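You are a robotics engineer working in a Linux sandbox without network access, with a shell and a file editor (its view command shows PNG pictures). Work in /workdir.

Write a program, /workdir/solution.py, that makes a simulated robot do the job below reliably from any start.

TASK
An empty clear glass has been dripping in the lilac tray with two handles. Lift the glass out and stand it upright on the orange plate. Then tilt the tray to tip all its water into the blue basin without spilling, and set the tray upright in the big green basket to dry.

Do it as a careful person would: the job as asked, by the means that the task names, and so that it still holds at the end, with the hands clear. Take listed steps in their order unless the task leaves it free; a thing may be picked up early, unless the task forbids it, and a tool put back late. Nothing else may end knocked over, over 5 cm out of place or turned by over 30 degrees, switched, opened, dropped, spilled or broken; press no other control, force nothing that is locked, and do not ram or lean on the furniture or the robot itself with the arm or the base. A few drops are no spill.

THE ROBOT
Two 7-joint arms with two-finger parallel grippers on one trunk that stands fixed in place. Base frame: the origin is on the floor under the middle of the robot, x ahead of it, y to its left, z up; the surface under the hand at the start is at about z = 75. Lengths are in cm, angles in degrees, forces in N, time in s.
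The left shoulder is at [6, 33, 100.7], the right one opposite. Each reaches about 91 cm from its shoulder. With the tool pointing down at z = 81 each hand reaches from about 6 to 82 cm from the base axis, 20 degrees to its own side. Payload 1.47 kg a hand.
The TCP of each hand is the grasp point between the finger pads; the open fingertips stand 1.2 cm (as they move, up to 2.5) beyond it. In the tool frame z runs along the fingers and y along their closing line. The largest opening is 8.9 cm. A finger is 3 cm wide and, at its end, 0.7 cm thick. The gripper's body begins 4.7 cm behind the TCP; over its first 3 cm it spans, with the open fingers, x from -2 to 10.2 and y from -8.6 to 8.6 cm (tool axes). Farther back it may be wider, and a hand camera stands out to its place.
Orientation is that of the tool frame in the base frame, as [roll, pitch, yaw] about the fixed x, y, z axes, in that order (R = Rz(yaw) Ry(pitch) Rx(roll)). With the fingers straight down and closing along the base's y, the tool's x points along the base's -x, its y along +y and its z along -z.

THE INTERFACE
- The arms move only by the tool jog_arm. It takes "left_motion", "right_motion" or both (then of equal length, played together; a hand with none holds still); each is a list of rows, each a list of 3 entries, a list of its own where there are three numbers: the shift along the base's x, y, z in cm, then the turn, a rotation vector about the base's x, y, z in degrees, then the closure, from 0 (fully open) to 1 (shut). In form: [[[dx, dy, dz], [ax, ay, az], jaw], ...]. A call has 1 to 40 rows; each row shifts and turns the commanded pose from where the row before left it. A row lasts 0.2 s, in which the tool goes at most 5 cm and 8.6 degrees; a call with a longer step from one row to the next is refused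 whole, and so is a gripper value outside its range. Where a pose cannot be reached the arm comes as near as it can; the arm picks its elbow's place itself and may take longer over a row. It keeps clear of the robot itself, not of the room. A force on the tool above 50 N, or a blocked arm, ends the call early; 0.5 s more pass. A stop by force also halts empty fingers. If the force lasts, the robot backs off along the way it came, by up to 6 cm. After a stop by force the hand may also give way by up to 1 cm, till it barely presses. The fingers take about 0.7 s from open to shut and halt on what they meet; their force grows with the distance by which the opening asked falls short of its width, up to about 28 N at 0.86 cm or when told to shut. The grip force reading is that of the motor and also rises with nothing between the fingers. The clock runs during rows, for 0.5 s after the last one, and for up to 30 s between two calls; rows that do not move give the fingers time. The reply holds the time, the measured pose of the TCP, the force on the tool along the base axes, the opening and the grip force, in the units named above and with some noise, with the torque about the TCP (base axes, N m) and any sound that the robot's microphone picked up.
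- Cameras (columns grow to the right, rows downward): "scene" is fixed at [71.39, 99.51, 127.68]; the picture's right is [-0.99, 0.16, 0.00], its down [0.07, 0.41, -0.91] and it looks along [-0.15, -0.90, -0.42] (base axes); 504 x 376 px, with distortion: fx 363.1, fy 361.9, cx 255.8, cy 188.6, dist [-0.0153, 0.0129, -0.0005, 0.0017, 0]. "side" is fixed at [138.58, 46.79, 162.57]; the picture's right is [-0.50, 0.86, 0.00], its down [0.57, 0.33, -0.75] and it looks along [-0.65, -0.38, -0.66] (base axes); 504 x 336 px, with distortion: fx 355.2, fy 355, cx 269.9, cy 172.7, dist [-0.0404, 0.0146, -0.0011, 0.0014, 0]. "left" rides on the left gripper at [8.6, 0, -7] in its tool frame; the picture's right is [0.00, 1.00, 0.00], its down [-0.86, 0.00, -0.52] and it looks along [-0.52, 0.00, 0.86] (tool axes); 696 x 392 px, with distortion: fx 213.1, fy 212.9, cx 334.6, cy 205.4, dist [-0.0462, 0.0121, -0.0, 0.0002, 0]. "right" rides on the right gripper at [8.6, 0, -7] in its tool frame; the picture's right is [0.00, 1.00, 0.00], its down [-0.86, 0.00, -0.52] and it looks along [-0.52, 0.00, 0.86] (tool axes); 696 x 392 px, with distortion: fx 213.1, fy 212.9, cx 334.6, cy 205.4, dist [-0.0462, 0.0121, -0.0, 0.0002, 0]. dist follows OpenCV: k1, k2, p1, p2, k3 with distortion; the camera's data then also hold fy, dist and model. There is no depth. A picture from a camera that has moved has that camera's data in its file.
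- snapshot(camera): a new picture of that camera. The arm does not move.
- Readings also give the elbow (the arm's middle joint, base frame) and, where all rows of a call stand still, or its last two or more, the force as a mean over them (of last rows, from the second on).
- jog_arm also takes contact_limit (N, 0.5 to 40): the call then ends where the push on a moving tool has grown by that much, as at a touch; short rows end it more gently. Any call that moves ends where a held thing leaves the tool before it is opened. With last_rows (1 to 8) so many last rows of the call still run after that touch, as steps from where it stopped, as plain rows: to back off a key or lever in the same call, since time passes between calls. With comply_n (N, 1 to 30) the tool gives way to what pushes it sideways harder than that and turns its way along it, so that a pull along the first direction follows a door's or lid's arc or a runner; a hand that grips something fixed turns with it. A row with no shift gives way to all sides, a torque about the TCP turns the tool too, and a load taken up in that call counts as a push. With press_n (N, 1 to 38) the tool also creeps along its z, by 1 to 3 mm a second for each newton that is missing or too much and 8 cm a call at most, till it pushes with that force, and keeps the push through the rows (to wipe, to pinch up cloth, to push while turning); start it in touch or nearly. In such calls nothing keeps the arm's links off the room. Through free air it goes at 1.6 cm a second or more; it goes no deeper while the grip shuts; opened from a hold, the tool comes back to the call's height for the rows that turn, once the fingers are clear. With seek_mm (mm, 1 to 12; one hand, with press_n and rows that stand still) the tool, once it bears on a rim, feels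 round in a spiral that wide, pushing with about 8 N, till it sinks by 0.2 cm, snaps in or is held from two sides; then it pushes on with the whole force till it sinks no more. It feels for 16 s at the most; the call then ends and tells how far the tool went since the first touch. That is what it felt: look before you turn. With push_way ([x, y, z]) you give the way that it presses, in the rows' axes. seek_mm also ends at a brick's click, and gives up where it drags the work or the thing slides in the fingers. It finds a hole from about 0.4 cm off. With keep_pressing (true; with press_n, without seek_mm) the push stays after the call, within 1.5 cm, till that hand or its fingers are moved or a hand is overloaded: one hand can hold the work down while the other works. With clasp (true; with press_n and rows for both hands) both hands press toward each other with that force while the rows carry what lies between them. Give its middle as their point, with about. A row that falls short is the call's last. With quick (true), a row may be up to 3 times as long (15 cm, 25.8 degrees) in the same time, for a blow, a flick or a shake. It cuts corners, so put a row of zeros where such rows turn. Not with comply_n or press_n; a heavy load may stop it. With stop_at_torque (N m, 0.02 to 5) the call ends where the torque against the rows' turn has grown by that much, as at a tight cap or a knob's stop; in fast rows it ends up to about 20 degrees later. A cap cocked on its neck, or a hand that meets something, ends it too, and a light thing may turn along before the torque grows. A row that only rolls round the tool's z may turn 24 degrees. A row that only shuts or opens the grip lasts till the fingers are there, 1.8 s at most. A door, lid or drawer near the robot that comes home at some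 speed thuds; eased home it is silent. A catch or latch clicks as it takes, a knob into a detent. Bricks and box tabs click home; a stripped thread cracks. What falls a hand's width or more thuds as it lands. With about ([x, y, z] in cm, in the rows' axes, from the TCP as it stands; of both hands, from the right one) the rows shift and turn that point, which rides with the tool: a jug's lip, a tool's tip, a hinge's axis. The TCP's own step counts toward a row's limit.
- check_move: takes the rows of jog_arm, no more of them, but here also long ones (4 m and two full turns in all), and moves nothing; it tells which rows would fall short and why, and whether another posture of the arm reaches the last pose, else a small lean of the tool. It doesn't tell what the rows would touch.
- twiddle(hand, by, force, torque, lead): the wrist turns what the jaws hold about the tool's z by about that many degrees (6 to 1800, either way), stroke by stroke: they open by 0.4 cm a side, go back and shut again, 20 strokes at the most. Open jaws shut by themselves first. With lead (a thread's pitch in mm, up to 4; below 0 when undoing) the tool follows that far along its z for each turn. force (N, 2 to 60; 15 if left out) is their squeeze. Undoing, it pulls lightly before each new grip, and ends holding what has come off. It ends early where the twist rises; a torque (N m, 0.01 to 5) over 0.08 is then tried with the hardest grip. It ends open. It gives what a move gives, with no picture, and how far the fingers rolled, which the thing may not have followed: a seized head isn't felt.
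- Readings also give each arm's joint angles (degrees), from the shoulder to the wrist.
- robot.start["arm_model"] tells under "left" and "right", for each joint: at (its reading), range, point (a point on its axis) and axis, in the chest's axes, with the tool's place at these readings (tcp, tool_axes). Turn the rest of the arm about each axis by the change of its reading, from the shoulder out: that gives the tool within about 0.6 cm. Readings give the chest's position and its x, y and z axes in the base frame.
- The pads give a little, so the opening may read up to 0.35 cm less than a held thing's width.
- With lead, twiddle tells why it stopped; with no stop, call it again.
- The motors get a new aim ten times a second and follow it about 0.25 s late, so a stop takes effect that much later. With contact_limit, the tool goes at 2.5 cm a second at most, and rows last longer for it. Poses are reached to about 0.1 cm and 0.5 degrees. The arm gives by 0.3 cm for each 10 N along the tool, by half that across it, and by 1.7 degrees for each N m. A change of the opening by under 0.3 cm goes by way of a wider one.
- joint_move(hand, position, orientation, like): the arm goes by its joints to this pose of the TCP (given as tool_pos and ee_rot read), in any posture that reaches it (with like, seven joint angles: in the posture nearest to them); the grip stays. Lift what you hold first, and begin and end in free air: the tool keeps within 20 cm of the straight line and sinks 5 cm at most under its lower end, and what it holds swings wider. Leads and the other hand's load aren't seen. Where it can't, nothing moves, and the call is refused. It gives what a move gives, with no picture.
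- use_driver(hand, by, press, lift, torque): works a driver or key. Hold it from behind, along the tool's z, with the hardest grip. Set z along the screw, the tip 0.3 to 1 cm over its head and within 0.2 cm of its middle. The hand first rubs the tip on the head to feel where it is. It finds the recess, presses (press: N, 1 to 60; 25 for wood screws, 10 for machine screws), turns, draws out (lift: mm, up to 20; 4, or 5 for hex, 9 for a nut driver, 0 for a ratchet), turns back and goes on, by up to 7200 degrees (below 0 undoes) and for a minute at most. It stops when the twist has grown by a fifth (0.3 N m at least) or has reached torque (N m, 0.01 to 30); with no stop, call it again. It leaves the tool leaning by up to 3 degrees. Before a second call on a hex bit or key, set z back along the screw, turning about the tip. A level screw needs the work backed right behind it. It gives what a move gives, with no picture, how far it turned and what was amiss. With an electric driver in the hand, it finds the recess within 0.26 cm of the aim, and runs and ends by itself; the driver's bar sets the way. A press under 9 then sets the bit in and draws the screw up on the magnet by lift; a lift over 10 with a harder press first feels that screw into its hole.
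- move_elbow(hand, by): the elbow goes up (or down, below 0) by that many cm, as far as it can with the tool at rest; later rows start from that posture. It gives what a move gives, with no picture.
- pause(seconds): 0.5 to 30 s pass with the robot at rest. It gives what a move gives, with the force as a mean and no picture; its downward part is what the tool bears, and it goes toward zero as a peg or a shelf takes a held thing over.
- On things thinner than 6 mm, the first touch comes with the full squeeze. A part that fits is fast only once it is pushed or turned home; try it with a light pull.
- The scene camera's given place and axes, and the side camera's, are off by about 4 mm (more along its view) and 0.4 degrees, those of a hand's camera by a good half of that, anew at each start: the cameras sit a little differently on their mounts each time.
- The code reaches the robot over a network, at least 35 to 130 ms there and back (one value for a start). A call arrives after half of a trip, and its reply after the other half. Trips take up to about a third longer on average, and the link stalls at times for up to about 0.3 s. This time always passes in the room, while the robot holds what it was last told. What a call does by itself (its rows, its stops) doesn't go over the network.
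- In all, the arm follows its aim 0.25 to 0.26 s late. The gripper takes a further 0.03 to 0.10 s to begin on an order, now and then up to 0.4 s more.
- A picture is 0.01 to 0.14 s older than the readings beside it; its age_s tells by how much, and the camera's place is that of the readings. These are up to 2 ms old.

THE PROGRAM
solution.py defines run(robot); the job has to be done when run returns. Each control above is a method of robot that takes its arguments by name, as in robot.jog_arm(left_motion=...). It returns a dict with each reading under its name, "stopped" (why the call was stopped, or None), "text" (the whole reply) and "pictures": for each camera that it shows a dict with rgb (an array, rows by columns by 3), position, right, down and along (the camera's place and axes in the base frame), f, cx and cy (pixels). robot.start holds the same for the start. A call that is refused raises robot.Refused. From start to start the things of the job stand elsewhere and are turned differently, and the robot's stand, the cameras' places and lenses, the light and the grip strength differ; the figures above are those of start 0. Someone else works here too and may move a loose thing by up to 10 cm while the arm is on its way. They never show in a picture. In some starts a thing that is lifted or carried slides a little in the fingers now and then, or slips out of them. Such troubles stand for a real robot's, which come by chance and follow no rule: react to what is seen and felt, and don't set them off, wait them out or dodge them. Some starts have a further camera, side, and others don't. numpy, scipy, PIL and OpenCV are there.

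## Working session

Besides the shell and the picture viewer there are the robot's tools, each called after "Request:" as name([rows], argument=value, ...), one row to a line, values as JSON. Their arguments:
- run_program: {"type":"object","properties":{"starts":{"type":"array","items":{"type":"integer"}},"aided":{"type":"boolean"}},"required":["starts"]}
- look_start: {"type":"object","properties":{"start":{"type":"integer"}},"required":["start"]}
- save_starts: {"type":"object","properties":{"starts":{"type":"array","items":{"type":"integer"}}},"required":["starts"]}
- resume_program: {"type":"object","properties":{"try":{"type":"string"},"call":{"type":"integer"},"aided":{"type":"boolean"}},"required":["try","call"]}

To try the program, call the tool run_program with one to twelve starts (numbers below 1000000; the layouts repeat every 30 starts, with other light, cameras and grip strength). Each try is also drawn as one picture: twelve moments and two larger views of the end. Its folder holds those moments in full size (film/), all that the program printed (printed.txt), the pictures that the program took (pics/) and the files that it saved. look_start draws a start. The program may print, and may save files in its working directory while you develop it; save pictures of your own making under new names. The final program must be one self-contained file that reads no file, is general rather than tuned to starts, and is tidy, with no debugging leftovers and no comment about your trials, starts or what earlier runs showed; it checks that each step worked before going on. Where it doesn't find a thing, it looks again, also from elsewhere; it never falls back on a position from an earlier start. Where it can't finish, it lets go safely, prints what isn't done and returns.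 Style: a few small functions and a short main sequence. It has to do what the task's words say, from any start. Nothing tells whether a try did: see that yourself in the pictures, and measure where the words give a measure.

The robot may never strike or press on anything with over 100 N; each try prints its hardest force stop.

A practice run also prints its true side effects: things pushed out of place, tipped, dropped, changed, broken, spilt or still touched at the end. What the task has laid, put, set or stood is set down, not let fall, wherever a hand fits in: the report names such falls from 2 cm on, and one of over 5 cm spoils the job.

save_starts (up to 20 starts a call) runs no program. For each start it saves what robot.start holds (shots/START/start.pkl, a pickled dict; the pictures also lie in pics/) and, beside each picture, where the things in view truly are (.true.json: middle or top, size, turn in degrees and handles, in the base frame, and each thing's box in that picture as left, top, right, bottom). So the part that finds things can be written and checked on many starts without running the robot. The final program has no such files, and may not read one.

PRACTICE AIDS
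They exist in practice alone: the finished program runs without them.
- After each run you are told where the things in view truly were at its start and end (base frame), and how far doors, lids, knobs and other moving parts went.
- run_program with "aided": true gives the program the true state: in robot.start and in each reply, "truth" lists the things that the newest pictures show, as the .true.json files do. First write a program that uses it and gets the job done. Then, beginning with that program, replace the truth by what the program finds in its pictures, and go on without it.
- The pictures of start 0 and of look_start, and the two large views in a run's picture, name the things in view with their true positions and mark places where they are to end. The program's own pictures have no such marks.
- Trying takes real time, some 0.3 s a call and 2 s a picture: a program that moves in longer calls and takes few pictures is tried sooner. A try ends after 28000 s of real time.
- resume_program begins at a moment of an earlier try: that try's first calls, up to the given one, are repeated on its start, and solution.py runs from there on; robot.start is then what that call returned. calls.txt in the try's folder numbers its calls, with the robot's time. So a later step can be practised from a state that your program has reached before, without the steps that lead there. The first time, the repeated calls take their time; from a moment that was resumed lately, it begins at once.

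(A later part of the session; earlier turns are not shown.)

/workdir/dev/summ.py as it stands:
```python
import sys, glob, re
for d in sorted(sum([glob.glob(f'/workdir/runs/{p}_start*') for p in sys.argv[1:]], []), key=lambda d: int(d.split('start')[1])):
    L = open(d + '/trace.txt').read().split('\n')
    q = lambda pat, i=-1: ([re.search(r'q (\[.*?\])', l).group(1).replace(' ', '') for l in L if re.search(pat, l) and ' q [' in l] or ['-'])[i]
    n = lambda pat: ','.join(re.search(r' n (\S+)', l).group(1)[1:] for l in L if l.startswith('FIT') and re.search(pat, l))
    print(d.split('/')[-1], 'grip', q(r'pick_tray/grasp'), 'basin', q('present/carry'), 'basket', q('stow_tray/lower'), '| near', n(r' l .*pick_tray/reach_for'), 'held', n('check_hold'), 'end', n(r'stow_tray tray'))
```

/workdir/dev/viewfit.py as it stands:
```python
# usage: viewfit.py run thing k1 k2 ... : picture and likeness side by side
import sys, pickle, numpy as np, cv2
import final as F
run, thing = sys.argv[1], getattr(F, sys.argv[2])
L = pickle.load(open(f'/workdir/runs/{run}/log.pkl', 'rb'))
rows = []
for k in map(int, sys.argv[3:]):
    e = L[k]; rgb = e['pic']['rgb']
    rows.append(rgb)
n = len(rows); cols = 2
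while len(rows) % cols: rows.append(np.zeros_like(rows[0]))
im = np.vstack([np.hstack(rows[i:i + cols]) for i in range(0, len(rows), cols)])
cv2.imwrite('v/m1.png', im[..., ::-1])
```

Request:
run_program(starts=[35,38,40,41,42,43,44,45,46,47,48,49], aided=true)

```text
start 35: the program ran to its end; ended at 124 s after 68 calls; force stops 0; side effects: none; picture: runs/014_start35/film.png
truly, at the start (base frame, cm): tumbler middle [55.0, -3.0, 80.0], turned -90.0 degrees; deep plate middle [63.7, -35.5, 76.5], turned 166.0 degrees; deep tray middle [55.0, -3.0, 78.1], turned 0.0 degrees; rinsing basin middle [39.1, 31.3, 80.3], turned -89.0 degrees; basket top [85.0, 20.0, 75.7], turned 0.0 degrees; enamel mug middle [40.0, -36.5, 79.0], turned -90.0 degrees
truly, at the end (base frame, cm): tumbler middle [63.4, -35.9, 80.0], turned -124.0 degrees; deep plate middle [63.7, -35.5, 76.5], turned 166.0 degrees; deep tray middle [84.9, 20.3, 78.8], turned 74.0 degrees; rinsing basin middle [39.1, 31.3, 80.3], turned -89.0 degrees; basket top [85.0, 20.0, 75.7], turned 0.0 degrees; dish basket middle [85.0, 20.0, 83.3], turned 0.0 degrees; enamel mug middle [40.0, -36.5, 79.0], turned -90.0 degrees
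Trying again: the glass slipped out of the fingers.
Done: the glass stands on the plate and the emptied tray in the basket.

start 38: the program ran to its end; ended at 111 s after 54 calls; force stops 0; side effects: none; picture: runs/014_start38/film.png
truly, at the start (base frame, cm): tumbler middle [55.0, -3.0, 80.0], turned -90.0 degrees; deep plate middle [63.2, -43.4, 76.5], turned 99.0 degrees; deep tray middle [55.0, -3.0, 78.1], turned 0.0 degrees; rinsing basin middle [42.6, 33.8, 80.3], turned 123.0 degrees; basket top [92.4, 23.4, 75.7], turned 7.0 degrees
truly, at the end (base frame, cm): tumbler middle [62.7, -43.1, 80.0], turned -132.0 degrees; deep plate middle [63.2, -43.4, 76.5], turned 99.0 degrees; deep tray middle [91.9, 31.9, 78.8], turned 71.0 degrees; rinsing basin middle [42.6, 33.8, 80.3], turned 123.0 degrees; basket top [92.4, 23.4, 75.7], turned 7.0 degrees; dish basket middle [92.4, 23.4, 83.3], turned 7.0 degrees; enamel mug middle [40.0, -36.5, 79.0], turned -90.0 degrees
Done: the glass stands on the plate and the emptied tray in the basket.

start 40: the program ran to its end; ended at 126 s after 54 calls; force stops 0; side effects: rinse basin was pushed out of place; lilac box is still touched; picture: runs/014_start40/film.png
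truly, at the start (base frame, cm): tumbler middle [60.0, 7.0, 80.0], turned -90.0 degrees; deep plate middle [70.7, -34.9, 76.5], turned 101.0 degrees; deep tray middle [60.0, 7.0, 78.1], turned 0.0 degrees; rinsing basin middle [51.2, 44.5, 80.3], turned -3.0 degrees; basket top [90.0, 30.0, 75.7], turned 0.0 degrees
truly, at the end (base frame, cm): tumbler middle [70.2, -34.7, 80.0], turned -131.0 degrees; deep plate middle [70.7, -34.9, 76.5], turned 101.0 degrees; deep tray middle [56.4, 30.3, 91.0], turned 56.0 degrees; rinsing basin middle [45.7, 53.4, 80.3], turned -18.0 degrees; basket top [90.0, 30.0, 75.7], turned 0.0 degrees; enamel mug middle [45.0, -26.5, 79.0], turned -90.0 degrees; dish basket middle [90.0, 30.0, 83.3], turned 0.0 degrees
Trying again: the left hand did not get through: out of reach.
Trying again: the left hand did not get through: out of reach.
Trying again: the left hand did not get through: out of reach.
The left hand could not be cleared: the left hand did not get through: out of reach.
Gave up because the left hand did not get through: out of reach. Not done: emptying the tray into the basin; setting the tray in the basket.

start 41: the program ran to its end; ended at 128 s after 75 calls; force stops 0; side effects: none; picture: runs/014_start41/film.png
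truly, at the start (base frame, cm): tumbler middle [55.0, -3.0, 80.0], turned -90.0 degrees; deep plate middle [66.3, -31.7, 76.5], turned 15.0 degrees; deep tray middle [55.0, -3.0, 78.1], turned 0.0 degrees; rinsing basin middle [43.4, 33.6, 80.3], turned 150.0 degrees; basket top [85.0, 20.0, 75.7], turned 0.0 degrees; enamel mug middle [40.0, -36.5, 79.0], turned -90.0 degrees
truly, at the end (base frame, cm): tumbler middle [66.2, -32.0, 80.0], turned -120.0 degrees; deep plate middle [66.3, -31.7, 76.5], turned 15.0 degrees; deep tray middle [83.2, 23.3, 78.8], turned 79.0 degrees; rinsing basin middle [43.4, 33.6, 80.3], turned 150.0 degrees; basket top [81.7, 20.9, 75.7], turned 6.0 degrees; dish basket middle [81.7, 20.9, 83.3], turned 6.0 degrees; enamel mug middle [40.0, -36.5, 79.0], turned -90.0 degrees
Trying again: the tray slipped out of the fingers.
Trying again: the left hand did not get through: stopped in row 4 (left hand): the force on the tool changed by as much as was asked; the commanded pose now lies on the row's line, as far along as the tool got.
Trying again: the left hand did not get through: stopped in row 4 (left hand): the force on the tool changed by as much as was asked; the commanded pose now lies on the row's line, as far along as the tool got.
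Gave up because the left hand did not get through: stopped in row 6 (left hand): the force on the tool changed by as much as was asked; the commanded pose now lies on the row's line, as far along as the tool got. Not done: setting the tray in the basket.

start 42: the program ran to its end; ended at 95 s after 79 calls; force stops 0; side effects: none; picture: runs/014_start42/film.png
truly, at the start (base frame, cm): tumbler middle [55.0, 2.0, 80.0], turned -90.0 degrees; deep plate middle [61.1, -26.7, 76.5], turned 83.0 degrees; deep tray middle [55.0, 2.0, 78.1], turned 0.0 degrees; rinsing basin middle [42.8, 36.0, 80.3], turned -172.0 degrees; basket top [85.0, 25.0, 75.7], turned 0.0 degrees; enamel mug middle [40.0, -31.5, 79.0], turned -90.0 degrees
truly, at the end (base frame, cm): tumbler middle [60.8, -27.1, 80.0], turned -119.0 degrees; deep plate middle [61.1, -26.7, 76.5], turned 83.0 degrees; deep tray middle [55.0, 2.0, 78.1], turned 0.0 degrees; rinsing basin middle [42.8, 36.0, 80.3], turned -172.0 degrees; basket top [85.0, 25.0, 75.7], turned 0.0 degrees; enamel mug middle [40.0, -31.5, 79.0], turned -90.0 degrees
Trying again: the tray could not be made out from near.
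Trying again: the left hand did not get through: stopped in row 7 (left hand): the force on the tool changed by as much as was asked; the commanded pose now lies on the row's line, as far along as the tool got.
Trying again: the tray could not be made out from near.
Gave up because the left hand did not get through: stopped in row 6 (left hand): the force on the tool changed by as much as was asked; the commanded pose now lies on the row's line, as far along as the tool got. Not done: emptying the tray into the basin; setting the tray in the basket.

start 43: the program ran to its end; ended at 109 s after 54 calls; force stops 0; side effects: none; picture: runs/014_start43/film.png
truly, at the start (base frame, cm): tumbler middle [55.0, -3.0, 80.0], turned -90.0 degrees; deep plate middle [61.3, -33.7, 76.5], turned 104.0 degrees; deep tray middle [55.0, -3.0, 78.1], turned 0.0 degrees; rinsing basin middle [43.5, 36.5, 80.3], turned 88.0 degrees; basket top [85.0, 20.0, 75.7], turned 0.0 degrees
truly, at the end (base frame, cm): tumbler middle [60.8, -33.7, 80.0], turned -123.0 degrees; deep plate middle [61.3, -33.7, 76.5], turned 104.0 degrees; deep tray middle [85.4, 20.9, 78.8], turned 75.0 degrees; rinsing basin middle [43.5, 36.5, 80.3], turned 88.0 degrees; basket top [85.0, 20.0, 75.7], turned 0.0 degrees; dish basket middle [85.0, 20.0, 83.3], turned 0.0 degrees; enamel mug middle [40.0, -36.5, 79.0], turned -90.0 degrees
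Done: the glass stands on the plate and the emptied tray in the basket.

start 44: the program ran to its end; ended at 134 s after 86 calls; force stops 0; side effects: basket was pushed out of place; picture: runs/014_start44/film.png
truly, at the start (base frame, cm): tumbler middle [55.0, -3.0, 80.0], turned -90.0 degrees; deep plate middle [63.8, -41.7, 76.5], turned -169.0 degrees; deep tray middle [55.0, -3.0, 78.1], turned 0.0 degrees; rinsing basin middle [42.4, 37.6, 80.3], turned 117.0 degrees; basket top [85.0, 20.0, 75.7], turned 0.0 degrees; enamel mug middle [40.0, -36.5, 79.0], turned -90.0 degrees
truly, at the end (base frame, cm): tumbler middle [63.4, -41.9, 80.0], turned -135.0 degrees; deep plate middle [63.8, -41.7, 76.5], turned -169.0 degrees; deep tray middle [65.0, 15.1, 78.8], turned 72.0 degrees; rinsing basin middle [38.8, 37.4, 80.3], turned 106.0 degrees; basket top [66.8, 12.7, 75.7], turned -1.0 degrees; dish basket middle [66.8, 12.7, 83.3], turned -1.0 degrees; enamel mug middle [40.0, -36.5, 79.0], turned -90.0 degrees
Trying again: the tray slipped out of the fingers.
Trying again: the tray could not be made out from near.
Trying again: the tray could not be made out from near.
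Gave up because the left hand did not get through: out of reach. Not done: setting the tray in the basket.

start 45: the program ran to its end; ended at 105 s after 54 calls; force stops 0; side effects: none; picture: runs/014_start45/film.png
truly, at the start (base frame, cm): tumbler middle [55.0, -3.0, 80.0], turned -90.0 degrees; deep plate middle [62.7, -32.4, 76.5], turned -57.0 degrees; deep tray middle [55.0, -3.0, 78.1], turned 0.0 degrees; rinsing basin middle [47.6, 39.5, 80.3], turned 114.0 degrees; basket top [90.2, 26.4, 75.7], turned -175.0 degrees; enamel mug middle [40.0, -36.5, 79.0], turned -90.0 degrees
truly, at the end (base frame, cm): tumbler middle [62.5, -32.6, 80.0], turned -121.0 degrees; deep plate middle [62.7, -32.4, 76.5], turned -57.0 degrees; deep tray middle [90.0, 32.8, 78.8], turned 76.0 degrees; rinsing basin middle [47.6, 39.5, 80.3], turned 114.0 degrees; basket top [90.2, 26.4, 75.7], turned -175.0 degrees; dish basket middle [90.2, 26.4, 83.3], turned -175.0 degrees; enamel mug middle [40.0, -36.5, 79.0], turned -90.0 degrees
Done: the glass stands on the plate and the emptied tray in the basket.

start 46: the program ran to its end; ended at 113 s after 54 calls; force stops 0; side effects: none; picture: runs/014_start46/film.png
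truly, at the start (base frame, cm): tumbler middle [60.0, 2.0, 80.0], turned -90.0 degrees; deep plate middle [63.8, -39.9, 76.5], turned -176.0 degrees; deep tray middle [60.0, 2.0, 78.1], turned 0.0 degrees; rinsing basin middle [47.4, 41.6, 80.3], turned 108.0 degrees; basket top [90.0, 25.0, 75.7], turned 0.0 degrees; enamel mug middle [45.0, -31.5, 79.0], turned -90.0 degrees
truly, at the end (base frame, cm): tumbler middle [63.4, -39.6, 80.0], turned -130.0 degrees; deep plate middle [63.8, -39.9, 76.5], turned -176.0 degrees; deep tray middle [90.4, 28.7, 78.8], turned 70.0 degrees; rinsing basin middle [47.4, 41.6, 80.3], turned 108.0 degrees; basket top [90.0, 25.0, 75.7], turned 0.0 degrees; dish basket middle [90.0, 25.0, 83.3], turned 0.0 degrees; enamel mug middle [45.0, -31.5, 79.0], turned -90.0 degrees
Done: the glass stands on the plate and the emptied tray in the basket.

start 47: the program ran to its end; ended at 120 s after 64 calls; force stops 0; side effects: none; picture: runs/014_start47/film.png
truly, at the start (base frame, cm): tumbler middle [55.0, -3.0, 80.0], turned -90.0 degrees; deep plate middle [60.5, -35.8, 76.5], turned -178.0 degrees; deep tray middle [55.0, -3.0, 78.1], turned 0.0 degrees; rinsing basin middle [41.0, 26.5, 80.3], turned 1.0 degrees; basket top [80.5, 39.4, 75.7], turned -3.0 degrees
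truly, at the end (base frame, cm): tumbler middle [59.9, -36.0, 80.0], turned -129.0 degrees; deep plate middle [60.5, -35.8, 76.5], turned -178.0 degrees; deep tray middle [49.8, -2.7, 78.1], turned -1.0 degrees; rinsing basin middle [41.0, 26.5, 80.3], turned 1.0 degrees; basket top [80.5, 39.4, 75.7], turned -3.0 degrees; enamel mug middle [40.0, -36.5, 79.0], turned -90.0 degrees
Trying again: the tray slipped out of the fingers.
Trying again: the left hand did not get through: out of reach.
Trying again: the left hand did not get through: out of reach.
Trying again: the left hand did not get through: out of reach.
Gave up because the left hand did not get through: out of reach. Not done: setting the tray in the basket.

start 48: the program ran to its end; ended at 109 s after 54 calls; force stops 0; side effects: none; picture: runs/014_start48/film.png
truly, at the start (base frame, cm): tumbler middle [55.0, -3.0, 80.0], turned -90.0 degrees; deep plate middle [66.3, -37.8, 76.5], turned -68.0 degrees; deep tray middle [55.0, -3.0, 78.1], turned 0.0 degrees; rinsing basin middle [39.0, 34.8, 80.3], turned 177.0 degrees; basket top [86.3, 25.7, 75.7], turned 180.0 degrees
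truly, at the end (base frame, cm): tumbler middle [66.1, -37.9, 80.0], turned -126.0 degrees; deep plate middle [66.3, -37.8, 76.5], turned -68.0 degrees; deep tray middle [86.6, 26.4, 78.8], turned 70.0 degrees; rinsing basin middle [39.0, 34.8, 80.3], turned 177.0 degrees; basket top [86.3, 25.7, 75.7], turned 180.0 degrees; dish basket middle [86.3, 25.7, 83.3], turned 180.0 degrees; enamel mug middle [40.0, -36.5, 79.0], turned -90.0 degrees
Done: the glass stands on the plate and the emptied tray in the basket.

start 49: the program ran to its end; ended at 111 s after 63 calls; force stops 0; side effects: none; picture: runs/014_start49/film.png
truly, at the start (base frame, cm): tumbler middle [55.0, 7.0, 80.0], turned -90.0 degrees; deep plate middle [61.3, -22.7, 76.5], turned -143.0 degrees; deep tray middle [55.0, 7.0, 78.1], turned 0.0 degrees; rinsing basin middle [43.2, 47.5, 80.3], turned -110.0 degrees; basket top [89.1, 32.8, 75.7], turned 7.0 degrees; enamel mug middle [40.0, -26.5, 79.0], turned -90.0 degrees
truly, at the end (base frame, cm): tumbler middle [60.9, -22.6, 80.0], turned -119.0 degrees; deep plate middle [61.3, -22.7, 76.5], turned -143.0 degrees; deep tray middle [90.0, 35.9, 78.8], turned 76.0 degrees; rinsing basin middle [43.2, 47.5, 80.3], turned -110.0 degrees; basket top [89.1, 32.8, 75.7], turned 7.0 degrees; dish basket middle [89.1, 32.8, 83.3], turned 7.0 degrees; enamel mug middle [40.0, -26.5, 79.0], turned -90.0 degrees
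Trying again: the tray slipped out of the fingers.
Trying again: the left hand did not get through: out of reach.
Trying again: the left hand did not get through: out of reach.
Gave up because the left hand did not get through: out of reach. Not done: setting the tray in the basket.
```

```bash
cd /workdir; python dev/summ.py 014 | cut -c1-260; for s in 41 44 47 49; do echo == $s; grep -v ^FIT runs/014_start$s/trace.txt | grep -B3 -A1 'left the tool' | cut -c1-220; done
```

```text
014_start35 grip [13,23,38,135,60,-10,-111] basin [-74,-36,107,107,4,76,66] basket [7,74,44,45,-82,63,31] | near .53,.38 held .50,.49,.48,.45 end .47
014_start38 grip [14,23,36,136,55,-10,-106] basin [1,24,44,99,-40,89,98] basket [2,80,36,30,-63,52,7] | near .70,.53 held .47,.48,.49,.48 end .44
014_start40 grip [28,17,6,132,82,10,-141] basin [-121,-64,105,70,24,90,45] basket - | near .53,.59 held .40,.35 end 
014_start41 grip [26,23,25,129,77,-5,-127] basin [22,20,18,100,-32,81,91] basket [20,70,13,37,-48,61,18] | near .51,.50,.57,.51,.57,.51,.55,.52 held .46,.47,.53,.44 end 
014_start42 grip - basin - basket - | near .37,.38,.41,.37,.42,.39,.39,.36,.33,.38,.36,.36,.34,.42,.40,.38,.38,.42,.34,.37 held  end 
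014_start43 grip [31,22,20,128,80,-4,-127] basin [30,19,4,101,-29,78,88] basket [18,68,7,47,-37,46,21] | near .66,.63 held .57,.47,.57,.51 end .66
014_start44 grip [25,22,27,129,86,-6,-135] basin [6,20,29,100,-35,85,94] basket - | near .52,.48,.62,.62,.50,.50,.51,.51,.59,.49,.59,.57,.62,.61,.62 held .48,.48,.58,.42 end 
014_start45 grip [49,21,0,128,87,2,-131] basin [33,26,-7,89,-25,81,82] basket [10,76,2,34,-27,46,6] | near .59,.60 held .44,.47,.51,.47 end .60
014_start46 grip [33,20,7,129,77,6,-131] basin [12,27,15,88,-34,85,87] basket [9,74,15,37,-45,48,9] | near .58,.58 held .47,.50,.61,.50 end .55
014_start47 grip [47,17,9,130,116,-4,-156] basin [42,52,20,58,140,-95,-88] basket - | near .62,.60,.57,.67 held .48,.47,.51,.57 end 
014_start48 grip [14,23,33,138,32,-10,-86] basin [-76,-46,98,108,15,77,59] basket [-143,-66,142,64,23,31,-15] | near .43,.62 held .47,.47,.49,.48 end .64
014_start49 grip [153,-22,-120,150,25,-11,-94] basin [-5,24,24,94,-36,84,92] basket [4,72,26,36,-57,58,12] | near .61,.53 held .46,.49,.58,.52 end 
== 41
== 44
== 47
 53.6 l empty_tray/pick_tray/grasp/set_jaw 1 [44.68 -3.   79.73] F [1.6, -1.8, 2.5] w 1.37 q [25, 22, 26, 131, 73, -5, -122] 
 55.6 l empty_tray/pick_tray 7 [40.55 -2.97 83.06] F [-0.4, -0.1, -1.9] w 1.37 q [36, 11, 18, 140, 65, -3, -107] 
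 57.5 l empty_tray/pick_tray/rise 6 [40.74 -2.95 93.26] F [0.0, -0.5, 0.4] w 0.02 q [44, -6, 3, 143, 20, 14, -66] 
 58.3 l empty_tray/pick_tray/rise 4 [40.72 -2.95 93.33] F [-0.5, -0.3, 0.2] w 0.02 q [44, -6, 3, 143, 20, 14, -66] stopped in row 1 (left hand): the held thing left the tool; the commanded pose is now the 
 59.5 l empty_tray/pick_tray/set_jaw 1 [40.72 -2.95 93.31] F [0.5, -0.2, -0.1] w 4.37 q [44, -6, 3, 143, 20, 14, -66] 
== 49
```

```bash
cd /workdir; for s in 40 42; do echo == $s; grep ' l ' runs/014_start$s/trace.txt | grep -v survey | cut -c1-250 | head -22; done;  grep FIT runs/014_start42/trace.txt | grep tray | head -12
```

```text
== 40
 42.0 l empty_tray/pick_tray/set_jaw 1 [ 72.98  30.33 113.96] F [-0.8, -0.2, 0.2] w 4.4 q [11, 8, -9, 100, -1, 27, 4] 
 45.7 l empty_tray/pick_tray/reach_for 13 [49.74  7.5  99.52] F [0.1, -0.6, -0.6] w 4.4 q [27, -10, 0, 133, 28, 32, -89] 
 47.5 l empty_tray/pick_tray/reach_for 4 [47.69  6.91 86.58] F [-0.9, 0.5, -0.3] w 4.4 q [33, 3, 1, 141, 58, 13, -115] 
 51.6 l empty_tray/pick_tray 15 [50.04  7.06 79.54] F [-0.2, 0.4, -0.1] w 4.4 q [28, 17, 6, 132, 82, 10, -141] 
 52.8 l empty_tray/pick_tray/grasp/set_jaw 1 [50.05  7.07 79.54] F [-0.9, 0.3, -0.7] w 1.33 q [28, 17, 6, 132, 82, 10, -141] 
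 54.8 l empty_tray/pick_tray 7 [45.98  7.01 83.01] F [-0.7, -0.1, 0.2] w 1.33 q [31, 6, 6, 142, 76, 9, -131] 
 56.7 l empty_tray/pick_tray/rise 6 [46.01  7.07 93.1 ] F [-0.5, 0.0, -0.9] w 1.33 q [27, -10, 5, 144, 38, 21, -95] 
 63.9 l empty_tray/reach_for/present/carry 32 [63.82 24.65 93.27] F [2.4, -2.6, -2.4] w 1.33 q [-121, -64, 105, 70, 24, 90, 45] 
 67.2 l empty_tray/reach_for/present 13 [ 63.39  26.57 101.88] F [0.0, -0.1, -2.0] w 1.33 q [-132, -50, 108, 63, 33, 101, 34] 
 72.0 l empty_tray/reach_for/present 18 [ 57.72  35.77 101.93] F [-0.3, -0.3, -2.3] w 1.33 q [-121, -41, 98, 87, 26, 90, 24] 
 77.8 l empty_tray 26 [ 53.57  51.45 109.62] F [0.0, -0.2, -0.6] w 1.33 q [-176, -50, 92, 70, 83, 139, -8]  left hand out of reach, approached as far as the arm can: row 24 (row 24: joint 1 at its end (1 is at the shoulder); sho
 85.0 l empty_tray/reach_for/present 33 [ 61.36  38.97 101.85] F [-0.3, -0.6, -1.1] w 1.33 q [-141, -75, 68, 68, 66, 118, 18] 
 91.0 l empty_tray 26 [ 52.97  54.95 109.64] F [-1.3, 0.2, -0.5] w 1.33 q [-175, -52, 87, 80, 91, 138, -3]  left hand out of reach, approached as far as the arm can: row 25 (row 25: joint 1 at its end (1 is at the shoulder); sho
 98.4 l empty_tray/reach_for/present 34 [ 61.54  38.96 101.89] F [-0.4, 0.2, -0.5] w 1.27 q [-142, -78, 64, 67, 71, 121, 18] 
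104.2 l empty_tray 26 [ 53.2   54.85 109.73] F [-0.2, -1.0, -1.9] w 1.27 q [-175, -49, 90, 79, 87, 135, -2]  left hand out of reach, approached as far as the arm can: row 24 (row 24: joint 1 at its end (1 is at the shoulder); sho
111.8 l empty_tray/reach_for/present 34 [ 61.52  39.18 101.99] F [-0.5, -0.3, 0.5] w 1.27 q [-142, -75, 68, 66, 66, 118, 19] 
117.7 l empty_tray 26 [ 53.26  54.82 109.79] F [0.1, 0.0, -0.8] w 1.27 q [-175, -51, 88, 79, 89, 137, -1]  left hand out of reach, approached as far as the arm can: row 24 (row 24: joint 1 at its end (1 is at the shoulder); sho
124.8 l let_go/carry 40 [49.76 21.85 96.35] F [0.2, 1.3, -1.0] w 1.16 q [-68, -115, 69, 142, 86, 78, -58]  left hand out of reach, approached as far as the arm can: row 32 (row 32: the arm would meet the robot's body; short by 
125.6 l let_go/carry 12 [49.78 21.83 96.37] F [0.3, -0.2, -1.0] w 1.16 q [-68, -115, 68, 142, 86, 78, -58]  left hand out of reach, approached as far as the arm can: row 1 (row 1: the arm would meet the robot's body; short by 0.
FIT 12 l empty_tray/pick_tray/reach_for/spot tray n 0.53 [60.11  6.98 75.  ] yaw -0 tilt 0.0 err [ 0.11 -0.02  0.  ] tilt 0
FIT 13 l empty_tray/pick_tray/reach_for/spot tray n 0.59 [60.09  7.13 75.  ] yaw -0 tilt 0.0 err [ 0.09  0.13 -0.  ] tilt 0
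FIT 14 l empty_tray/pick_tray/check_hold tray n 0.40 [55.2   7.34 76.86] yaw -87 tilt 9.5 err [-0.59  0.37  1.01] tilt 5
== 42
 40.0 l empty_tray/pick_tray/set_jaw 1 [ 68.09  26.28 114.  ] F [-0.4, 0.8, -0.7] w 4.54 q [11, -1, -4, 110, -11, 27, 15] 
 43.6 l empty_tray/pick_tray/reach_for 12 [55.35 -7.89 99.64] F [-0.1, -0.1, 0.4] w 4.54 q [40, 31, 14, 75, -40, 76, 58] 
 45.1 l empty_tray/pick_tray/reach_for 1 [53.83 -6.83 99.59] F [0.7, 1.2, 0.6] w 4.54 q [40, 27, 14, 81, -39, 75, 60] 
 47.2 l empty_tray/pick_tray/reach_for 4 [53.85 -8.96 86.75] F [0.1, -1.2, 0.6] w 4.54 q [42, 38, 12, 85, -43, 64, 70] 
 48.7 l empty_tray/pick_tray/reach_for 1 [ 53.33 -11.89  86.53] F [-0.8, 0.7, 0.4] w 4.54 q [44, 41, 12, 79, -43, 66, 69] 
 50.4 l empty_tray/pick_tray/reach_for 2 [53.79 -8.33 86.56] F [0.6, -0.6, 0.6] w 4.54 q [42, 37, 11, 87, -43, 63, 70] 
 52.0 l empty_tray/pick_tray/reach_for 2 [ 53.47 -11.8   86.52] F [-0.6, 0.2, 0.8] w 4.54 q [45, 41, 12, 80, -43, 66, 69] 
 54.6 l empty_tray/pick_tray/rise 7 [ 53.37 -11.86  99.97] F [-0.2, -0.5, -0.1] w 4.54 q [46, 35, 13, 68, -39, 80, 59] 
 55.5 l empty_tray/pick_tray/set_jaw 1 [ 53.39 -11.85 100.01] F [-0.1, -0.1, 0.1] w 4.54 q [46, 35, 13, 68, -39, 80, 59] 
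 57.1 l empty_tray/pick_tray/reach_for 2 [55.37 -8.05 99.64] F [-0.2, -0.2, 0.2] w 4.54 q [42, 32, 12, 75, -38, 76, 58] 
 58.8 l empty_tray/pick_tray/reach_for 1 [53.82 -6.7  99.55] F [-0.3, 0.0, -0.4] w 4.54 q [41, 27, 12, 81, -38, 75, 60] 
 61.4 l empty_tray/pick_tray/reach_for 4 [53.95 -8.84 86.62] F [0.4, 0.3, 0.2] w 4.54 q [41, 38, 12, 85, -44, 64, 70] 
 64.1 l empty_tray/pick_tray 15 [53.82 -8.23 84.66] F [-0.4, -0.2, 1.3] w 4.54 q [41, 38, 12, 88, -45, 61, 72] stopped in row 7 (left hand): the force on the tool changed by as much as was asked; the c
 66.3 l empty_tray/pick_tray/rise 8 [ 53.67  -8.19 100.  ] F [-0.6, -1.0, 0.4] w 4.54 q [42, 30, 14, 77, -39, 77, 60] 
 67.9 l empty_tray/pick_tray/set_jaw 1 [53.7  -8.17 99.99] F [0.1, -0.9, 0.4] w 4.54 q [42, 30, 14, 77, -39, 77, 60] 
 69.2 l empty_tray/pick_tray/reach_for 1 [55.45 -7.96 99.55] F [-0.2, -1.2, -0.1] w 4.54 q [41, 31, 13, 75, -39, 76, 58] 
 70.8 l empty_tray/pick_tray/reach_for 1 [53.9  -6.58 99.55] F [0.1, 0.3, 0.2] w 4.54 q [40, 27, 13, 82, -39, 75, 60] 
 72.7 l empty_tray/pick_tray/reach_for 4 [53.74 -8.78 86.61] F [-0.5, -0.3, 0.4] w 4.54 q [42, 37, 11, 86, -43, 63, 70] 
 74.3 l empty_tray/pick_tray/reach_for 1 [ 53.47 -11.54  86.52] F [0.3, 0.2, 0.2] w 4.54 q [44, 41, 12, 80, -43, 65, 69] 
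 76.0 l empty_tray/pick_tray/reach_for 1 [53.66 -8.14 86.57] F [0.3, -0.1, -1.4] w 4.54 q [42, 36, 11, 88, -44, 62, 70] 
 77.7 l empty_tray/pick_tray/reach_for 2 [ 53.4  -11.87  86.5 ] F [-0.1, -0.7, 0.0] w 4.54 q [45, 41, 11, 80, -43, 65, 69] 
 80.2 l empty_tray/pick_tray/rise 7 [ 53.37 -11.86  99.87] F [0.0, -0.7, 0.4] w 4.54 q [46, 35, 12, 68, -39, 80, 59] 
FIT 1 l survey/find/spot tray n 0.38 [53.71  3.2  75.  ] yaw -0 tilt 0.0 err [-1.29  1.2   0.  ] tilt 0
FIT 5 r stand_glass/pick_glass/find/spot tray n 0.74 [54.81  2.03 75.  ] yaw 0 tilt 0.0 err [-0.19  0.03 -0.  ] tilt 0
FIT 11 r empty_tray/pick_tray/find/spot tray n 0.73 [55.5   2.17 75.  ] yaw -0 tilt 0.0 err [0.5  0.17 0.  ] tilt 0
FIT 12 l empty_tray/pick_tray/reach_for/spot tray n 0.37 [53.82  3.33 75.  ] yaw 1 tilt 0.0 err [-1.18  1.33 -0.  ] tilt 0
FIT 13 l empty_tray/pick_tray/reach_for/spot tray n 0.38 [53.83  3.45 75.  ] yaw 1 tilt 0.0 err [-1.17  1.45 -0.  ] tilt 0
FIT 14 l empty_tray/pick_tray/reach_for/spot tray n 0.41 [53.75  0.49 75.  ] yaw -1 tilt 0.0 err [-1.25 -1.51 -0.  ] tilt 0
FIT 15 l empty_tray/pick_tray/reach_for/spot tray n 0.37 [53.75  4.07 75.  ] yaw 1 tilt 0.0 err [-1.25  2.07 -0.  ] tilt 0
FIT 16 l empty_tray/pick_tray/reach_for/spot tray n 0.42 [53.83  0.56 75.  ] yaw -1 tilt 0.0 err [-1.17 -1.44 -0.  ] tilt 0
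FIT 17 l empty_tray/pick_tray/reach_for/spot tray n 0.39 [53.77  3.95 75.  ] yaw 1 tilt 0.0 err [-1.23  1.95 -0.  ] tilt 0
FIT 18 r empty_tray/pick_tray/find/spot tray n 0.43 [55.53  2.13 75.  ] yaw 0 tilt 0.0 err [0.53 0.13 0.  ] tilt 0
FIT 19 l empty_tray/pick_tray/reach_for/spot tray n 0.39 [53.7   3.48 75.  ] yaw 1 tilt 0.0 err [-1.3   1.48 -0.  ] tilt 0
FIT 20 l empty_tray/pick_tray/reach_for/spot tray n 0.36 [53.74  3.53 75.  ] yaw 1 tilt 0.0 err [-1.26  1.53 -0.  ] tilt 0
```

```bash
cd /workdir; for s in 41 44 49; do echo == $s; grep -v ^FIT runs/014_start$s/trace.txt | grep -B9 -A2 -m1 'w 0\.0' | cut -c1-250; done; echo == 35;  grep -v ^FIT runs/014_start35/trace.txt | grep -B3 -A2 -m1 'w 6\.' | cut -c1-250
```

```text
== 41
 56.6 l empty_tray/pick_tray/rise 6 [41.12 -2.67 93.29] F [0.6, 0.1, -2.7] w 1.39 q [41, -6, 5, 143, 22, 14, -68] 
 63.0 l empty_tray/reach_for/present/carry 29 [51.15 11.47 93.24] F [-0.2, 0.1, -1.8] w 1.39 q [22, 20, 18, 100, -32, 81, 91] 
 66.0 l empty_tray/reach_for/present 11 [ 51.03  13.27 102.08] F [-0.5, 0.7, -1.8] w 1.39 q [10, 0, 16, 109, -4, 68, 68] 
 72.1 l empty_tray 26 [ 50.29  34.5  109.4 ] F [0.6, 0.0, -1.1] w 1.39 q [-12, 8, -22, 110, 64, 108, 4] 
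 75.7 l empty_tray 0 [ 50.3   34.5  109.35] F [0.0, -0.5, -1.0] w 1.39 q [-12, 8, -22, 110, 64, 108, 4] 
 79.8 l empty_tray 16 [50.48 10.79 93.08] F [0.2, 0.2, -1.3] w 1.39 q [22, 20, 19, 100, -33, 82, 93] 
 86.4 l stow_tray/reach_for/carry 28 [79.3  10.59 99.29] F [-0.3, -0.1, -0.6] w 1.39 q [12, 48, 21, 54, -43, 62, 19] 
 88.8 l stow_tray 2 [78.89 10.79 99.28] F [0.5, -0.7, -1.6] w 1.39 q [18, 52, 17, 45, -47, 71, 14] 
 95.8 l stow_tray 17 [81.98 10.19 83.94] F [0.8, -0.1, 0.0] w 1.39 q [19, 70, 13, 38, -48, 60, 19] 
 96.8 l stow_tray/lower_onto 22 [81.97 10.13 83.87] F [-0.4, -0.2, 0.4] w 0.01 q [20, 70, 13, 37, -48, 61, 18] stopped in row 2 (left hand): the force on the tool changed by as much as was asked; the c
 99.1 l stow_tray/pick_tray/rise 9 [81.62 10.27 94.41] F [-0.5, -0.2, -0.4] w 0.01 q [22, 70, 13, 22, -43, 73, 8]  left hand out of reach, approached as far as the arm can: row 7 (row 7: the arm is stretched; short by 1.8 cm and 0.0 de
100.3 l stow_tray/pick_tray/set_jaw 1 [81.61 10.27 94.42] F [0.7, -0.3, 0.4] w 4.41 q [22, 70, 13, 22, -43, 73, 8] 
== 44
 55.0 l empty_tray/pick_tray 7 [40.16 -2.71 82.88] F [-0.4, -0.1, -2.4] w 1.31 q [35, 11, 20, 140, 70, -3, -112] 
 57.7 l empty_tray/pick_tray/rise 6 [40.09 -2.75 93.49] F [-0.3, -0.4, -1.0] w 1.31 q [41, -8, 6, 144, 21, 14, -66] 
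 64.3 l empty_tray/reach_for/present/carry 30 [52.27 17.04 93.38] F [0.0, -0.2, -2.0] w 1.31 q [6, 20, 29, 100, -35, 85, 94] 
 67.3 l empty_tray/reach_for/present 11 [ 52.1   18.55 102.04] F [-0.2, 0.2, -1.7] w 1.31 q [-8, -1, 27, 109, -3, 69, 69] 
 73.7 l empty_tray 26 [ 49.47  40.07 109.06] F [0.0, -0.9, -2.0] w 1.31 q [-29, 8, -12, 109, 62, 108, 4] 
 77.2 l empty_tray 0 [ 49.47  40.09 109.05] F [-0.5, 0.3, -0.9] w 1.31 q [-29, 8, -12, 109, 62, 108, 4] 
 81.9 l empty_tray 16 [52.34 16.87 92.9 ] F [-0.2, -0.6, -1.0] w 1.31 q [6, 21, 30, 100, -36, 85, 96] 
 89.1 l stow_tray/reach_for/carry 27 [79.18 10.47 99.11] F [0.3, -0.7, -0.6] w 1.31 q [7, 51, 33, 52, -55, 67, 23] 
 91.5 l stow_tray 2 [78.8  11.46 99.31] F [-0.1, -1.1, -0.4] w 1.31 q [13, 54, 29, 44, -58, 75, 17] 
 98.9 l stow_tray 17 [81.74 10.75 84.03] F [-0.7, 0.5, 1.8] w 0.0 q [16, 71, 24, 36, -60, 65, 22] stopped in row 17 (left hand): the force on the tool changed by as much as was asked; the 
100.9 l stow_tray/pick_tray/rise 8 [81.46 10.87 94.1 ] F [0.7, 0.5, 0.2] w 0.0 q [21, 71, 21, 21, -53, 76, 11]  left hand out of reach, approached as far as the arm can: row 6 (row 6: the arm is stretched; short by 2.0 cm and 0.0 de
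102.1 l stow_tray/pick_tray/set_jaw 1 [81.46 10.88 94.07] F [0.7, 0.7, 0.4] w 4.41 q [21, 71, 21, 21, -53, 76, 11] 
== 49
 55.0 l empty_tray/pick_tray/rise 6 [40.97  7.12 93.29] F [0.0, 0.7, -2.0] w 1.35 q [61, -21, -28, 154, 7, 16, -68] 
 62.2 l empty_tray/reach_for/present/carry 33 [58.12 30.01 93.56] F [0.0, -0.2, -2.5] w 1.35 q [-5, 24, 24, 94, -36, 84, 92] 
 65.2 l empty_tray/reach_for/present 11 [ 57.55  31.73 102.12] F [0.4, -0.5, -2.3] w 1.35 q [-20, 8, 25, 100, -8, 73, 69] 
 71.4 l empty_tray 26 [ 49.41  52.01 109.16] F [0.4, -0.1, -1.5] w 1.35 q [-49, 14, -3, 100, 62, 107, 6] 
 75.0 l empty_tray 0 [ 49.41  52.03 109.11] F [-0.7, -0.2, -1.2] w 1.35 q [-49, 14, -3, 100, 61, 107, 6] 
 79.7 l empty_tray 16 [57.88 30.44 93.17] F [-0.3, -0.9, -1.1] w 1.35 q [-5, 27, 25, 92, -37, 88, 91] 
 86.2 l stow_tray/reach_for/carry 26 [83.75 22.98 99.44] F [-0.9, -0.7, -0.6] w 1.35 q [0, 55, 32, 46, -55, 66, 15] 
 88.4 l stow_tray 1 [83.32 23.91 99.62] F [0.3, 0.1, -0.5] w 1.35 q [0, 55, 32, 44, -55, 68, 8] 
 96.1 l stow_tray 17 [86.44 24.01 84.14] F [0.1, 0.4, -1.4] w 1.35 q [3, 72, 26, 36, -57, 58, 12] 
 97.5 l stow_tray/lower_onto 22 [86.48 24.   84.11] F [0.6, -0.2, 2.2] w 0.0 q [4, 72, 26, 36, -57, 58, 12] stopped in row 4 (left hand): the force on the tool changed by as much as was asked; the c
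 99.4 l stow_tray/pick_tray/rise 8 [86.19 24.01 93.83] F [0.0, 0.8, 0.0] w 0.0 q [8, 71, 24, 21, -50, 69, 2]  left hand out of reach, approached as far as the arm can: row 6 (row 6: the arm is stretched; short by 2.0 cm and 0.0 de
100.6 l stow_tray/pick_tray/set_jaw 1 [86.17 24.   93.68] F [0.0, 0.5, 0.0] w 4.46 q [8, 71, 25, 21, -50, 69, 2] 
== 35
 16.8 r stand_glass/pick_glass 3 [55.57 -3.16 88.  ] F [0.0, -0.5, 0.0] w 8.86 q [52, 17, -23, 118, 28, 30, -44] 
 20.0 r stand_glass/pick_glass 12 [55.42 -2.52 82.21] F [0.1, -0.7, -0.4] w 8.86 q [48, 24, -17, 118, 36, 23, -50] 
 21.0 r stand_glass/pick_glass/grasp/set_jaw 1 [55.4  -2.56 82.14] F [0.3, 1.3, -0.8] w 7.93 q [48, 24, -17, 118, 36, 23, -50] 
 22.9 r stand_glass/reach_for/carry 27 [56.13 -4.85 89.53] F [0.8, -0.5, -0.4] w 6.21 q [50, 15, -23, 118, 25, 32, -41] stopped in row 7 (right hand): the held thing left the tool; the commanded pose is now the
 24.7 r stand_glass/pick_glass/rise 3 [55.98 -4.61 95.  ] F [-1.1, -0.2, 0.4] w 6.21 q [50, 10, -24, 115, 19, 39, -36] 
 25.9 r stand_glass/pick_glass/set_jaw 1 [56.   -4.61 95.04] F [0.3, -1.0, 0.3] w 8.89 q [50, 10, -24, 115, 19, 39, -36] 
```

View /workdir/runs/014_start40/film.png

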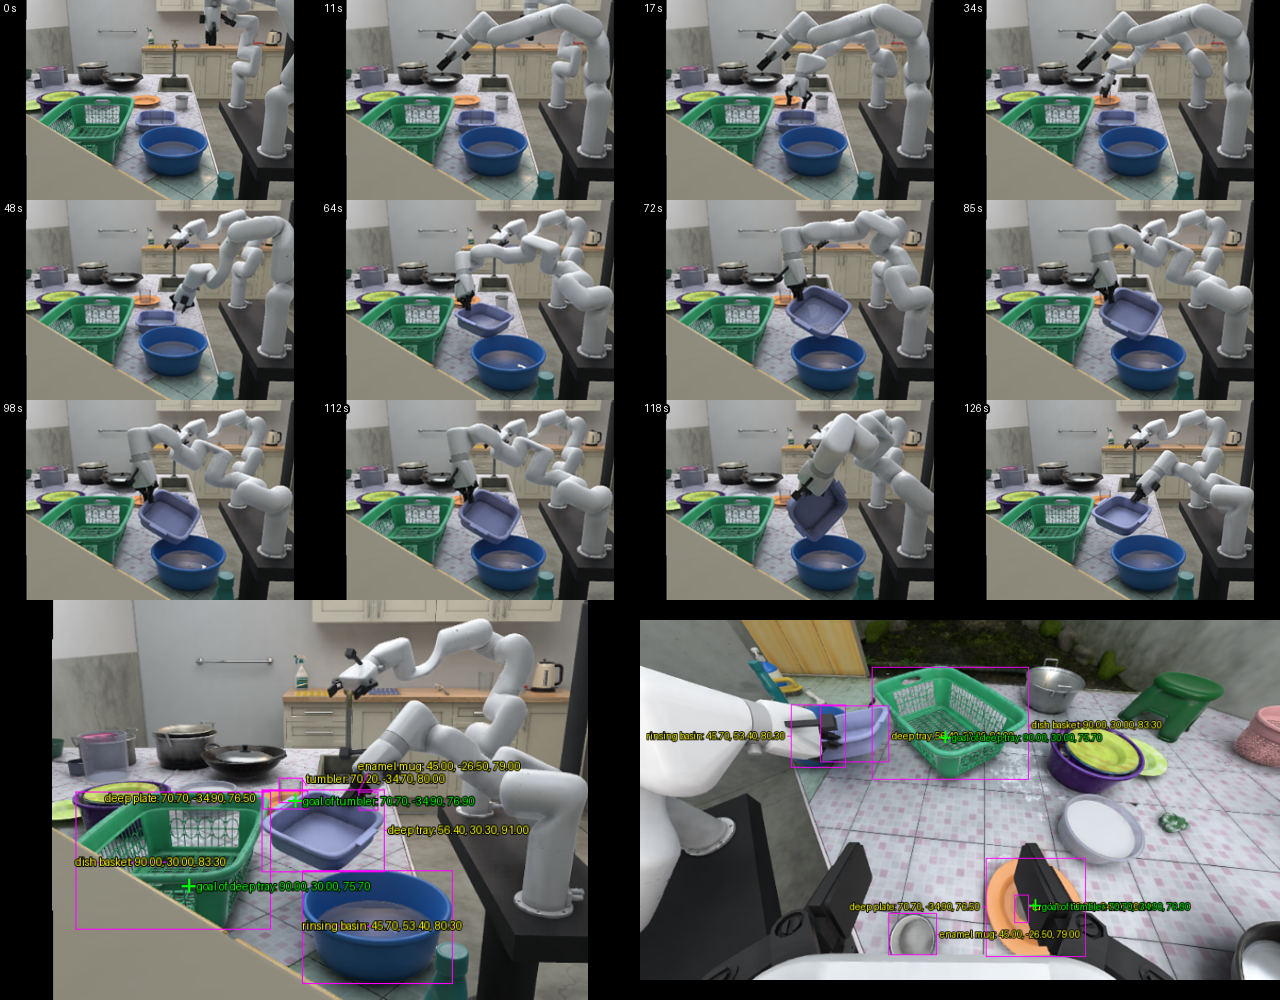

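```bash
cd /workdir; grep FIT runs/014_start40/trace.txt | tail -12 | cut -c1-200; cd dev; python viewfit.py 014_start40 TRAY 14 15; cp v/m1.png v/a.png; python viewfit.py 014_start42 TRAY 1 12 14 11; python - <<'EOF'
import cv2, numpy as np
cv2.imwrite('v/m1.png', np.vstack([cv2.imread('v/a.png'), cv2.imread('v/m1.png')]))
EOF
```

```text
FIT 9 r stand_glass/find_glass glass n 1.00 [ 70.08 -34.4   75.  ] yaw -0 tilt 0.0 err [-0.12  0.3 ] tilt 0
FIT 10 r stand_glass/spot plate n 1.00 [ 70.56 -34.56  75.  ] yaw -0 tilt 0.0 err [-0.14  0.34] tilt 0
FIT 11 r empty_tray/pick_tray/find/spot tray n 0.88 [59.85  7.49 75.  ] yaw -1 tilt 0.0 err [-0.15  0.49  0.  ] tilt 0
FIT 12 l empty_tray/pick_tray/reach_for/spot tray n 0.53 [60.11  6.98 75.  ] yaw -0 tilt 0.0 err [ 0.11 -0.02  0.  ] tilt 0
FIT 13 l empty_tray/pick_tray/reach_for/spot tray n 0.59 [60.09  7.13 75.  ] yaw -0 tilt 0.0 err [ 0.09  0.13 -0.  ] tilt 0
FIT 14 l empty_tray/pick_tray/check_hold tray n 0.40 [55.2   7.34 76.86] yaw -87 tilt 9.5 err [-0.59  0.37  1.01] tilt 5
FIT 15 l empty_tray/reach_for/present/check_hold tray n 0.35 [56.25 29.47 86.85] yaw 58 tilt 11.5 err [ 0.42 -0.7   1.19] tilt 8
FIT 16 r empty_tray/reach_for/spot basin n 0.63 [45.78 53.86 75.  ] yaw 2 tilt 0.0 err [0.08 0.46] tilt 0
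FIT 17 r empty_tray/reach_for/spot basin n 0.44 [45.77 53.71 75.  ] yaw 3 tilt 0.0 err [0.07 0.31] tilt 0
FIT 18 r empty_tray/reach_for/spot basin n 0.48 [45.78 53.71 75.  ] yaw 8 tilt 0.0 err [0.08 0.31] tilt 0
FIT 19 r empty_tray/reach_for/spot basin n 0.57 [45.77 53.85 75.  ] yaw 6 tilt 0.0 err [0.07 0.45] tilt 0
FIT 20 r empty_tray/reach_for/spot basin n 0.57 [45.76 53.82 75.  ] yaw -3 tilt 0.0 err [0.06 0.42] tilt 0
```

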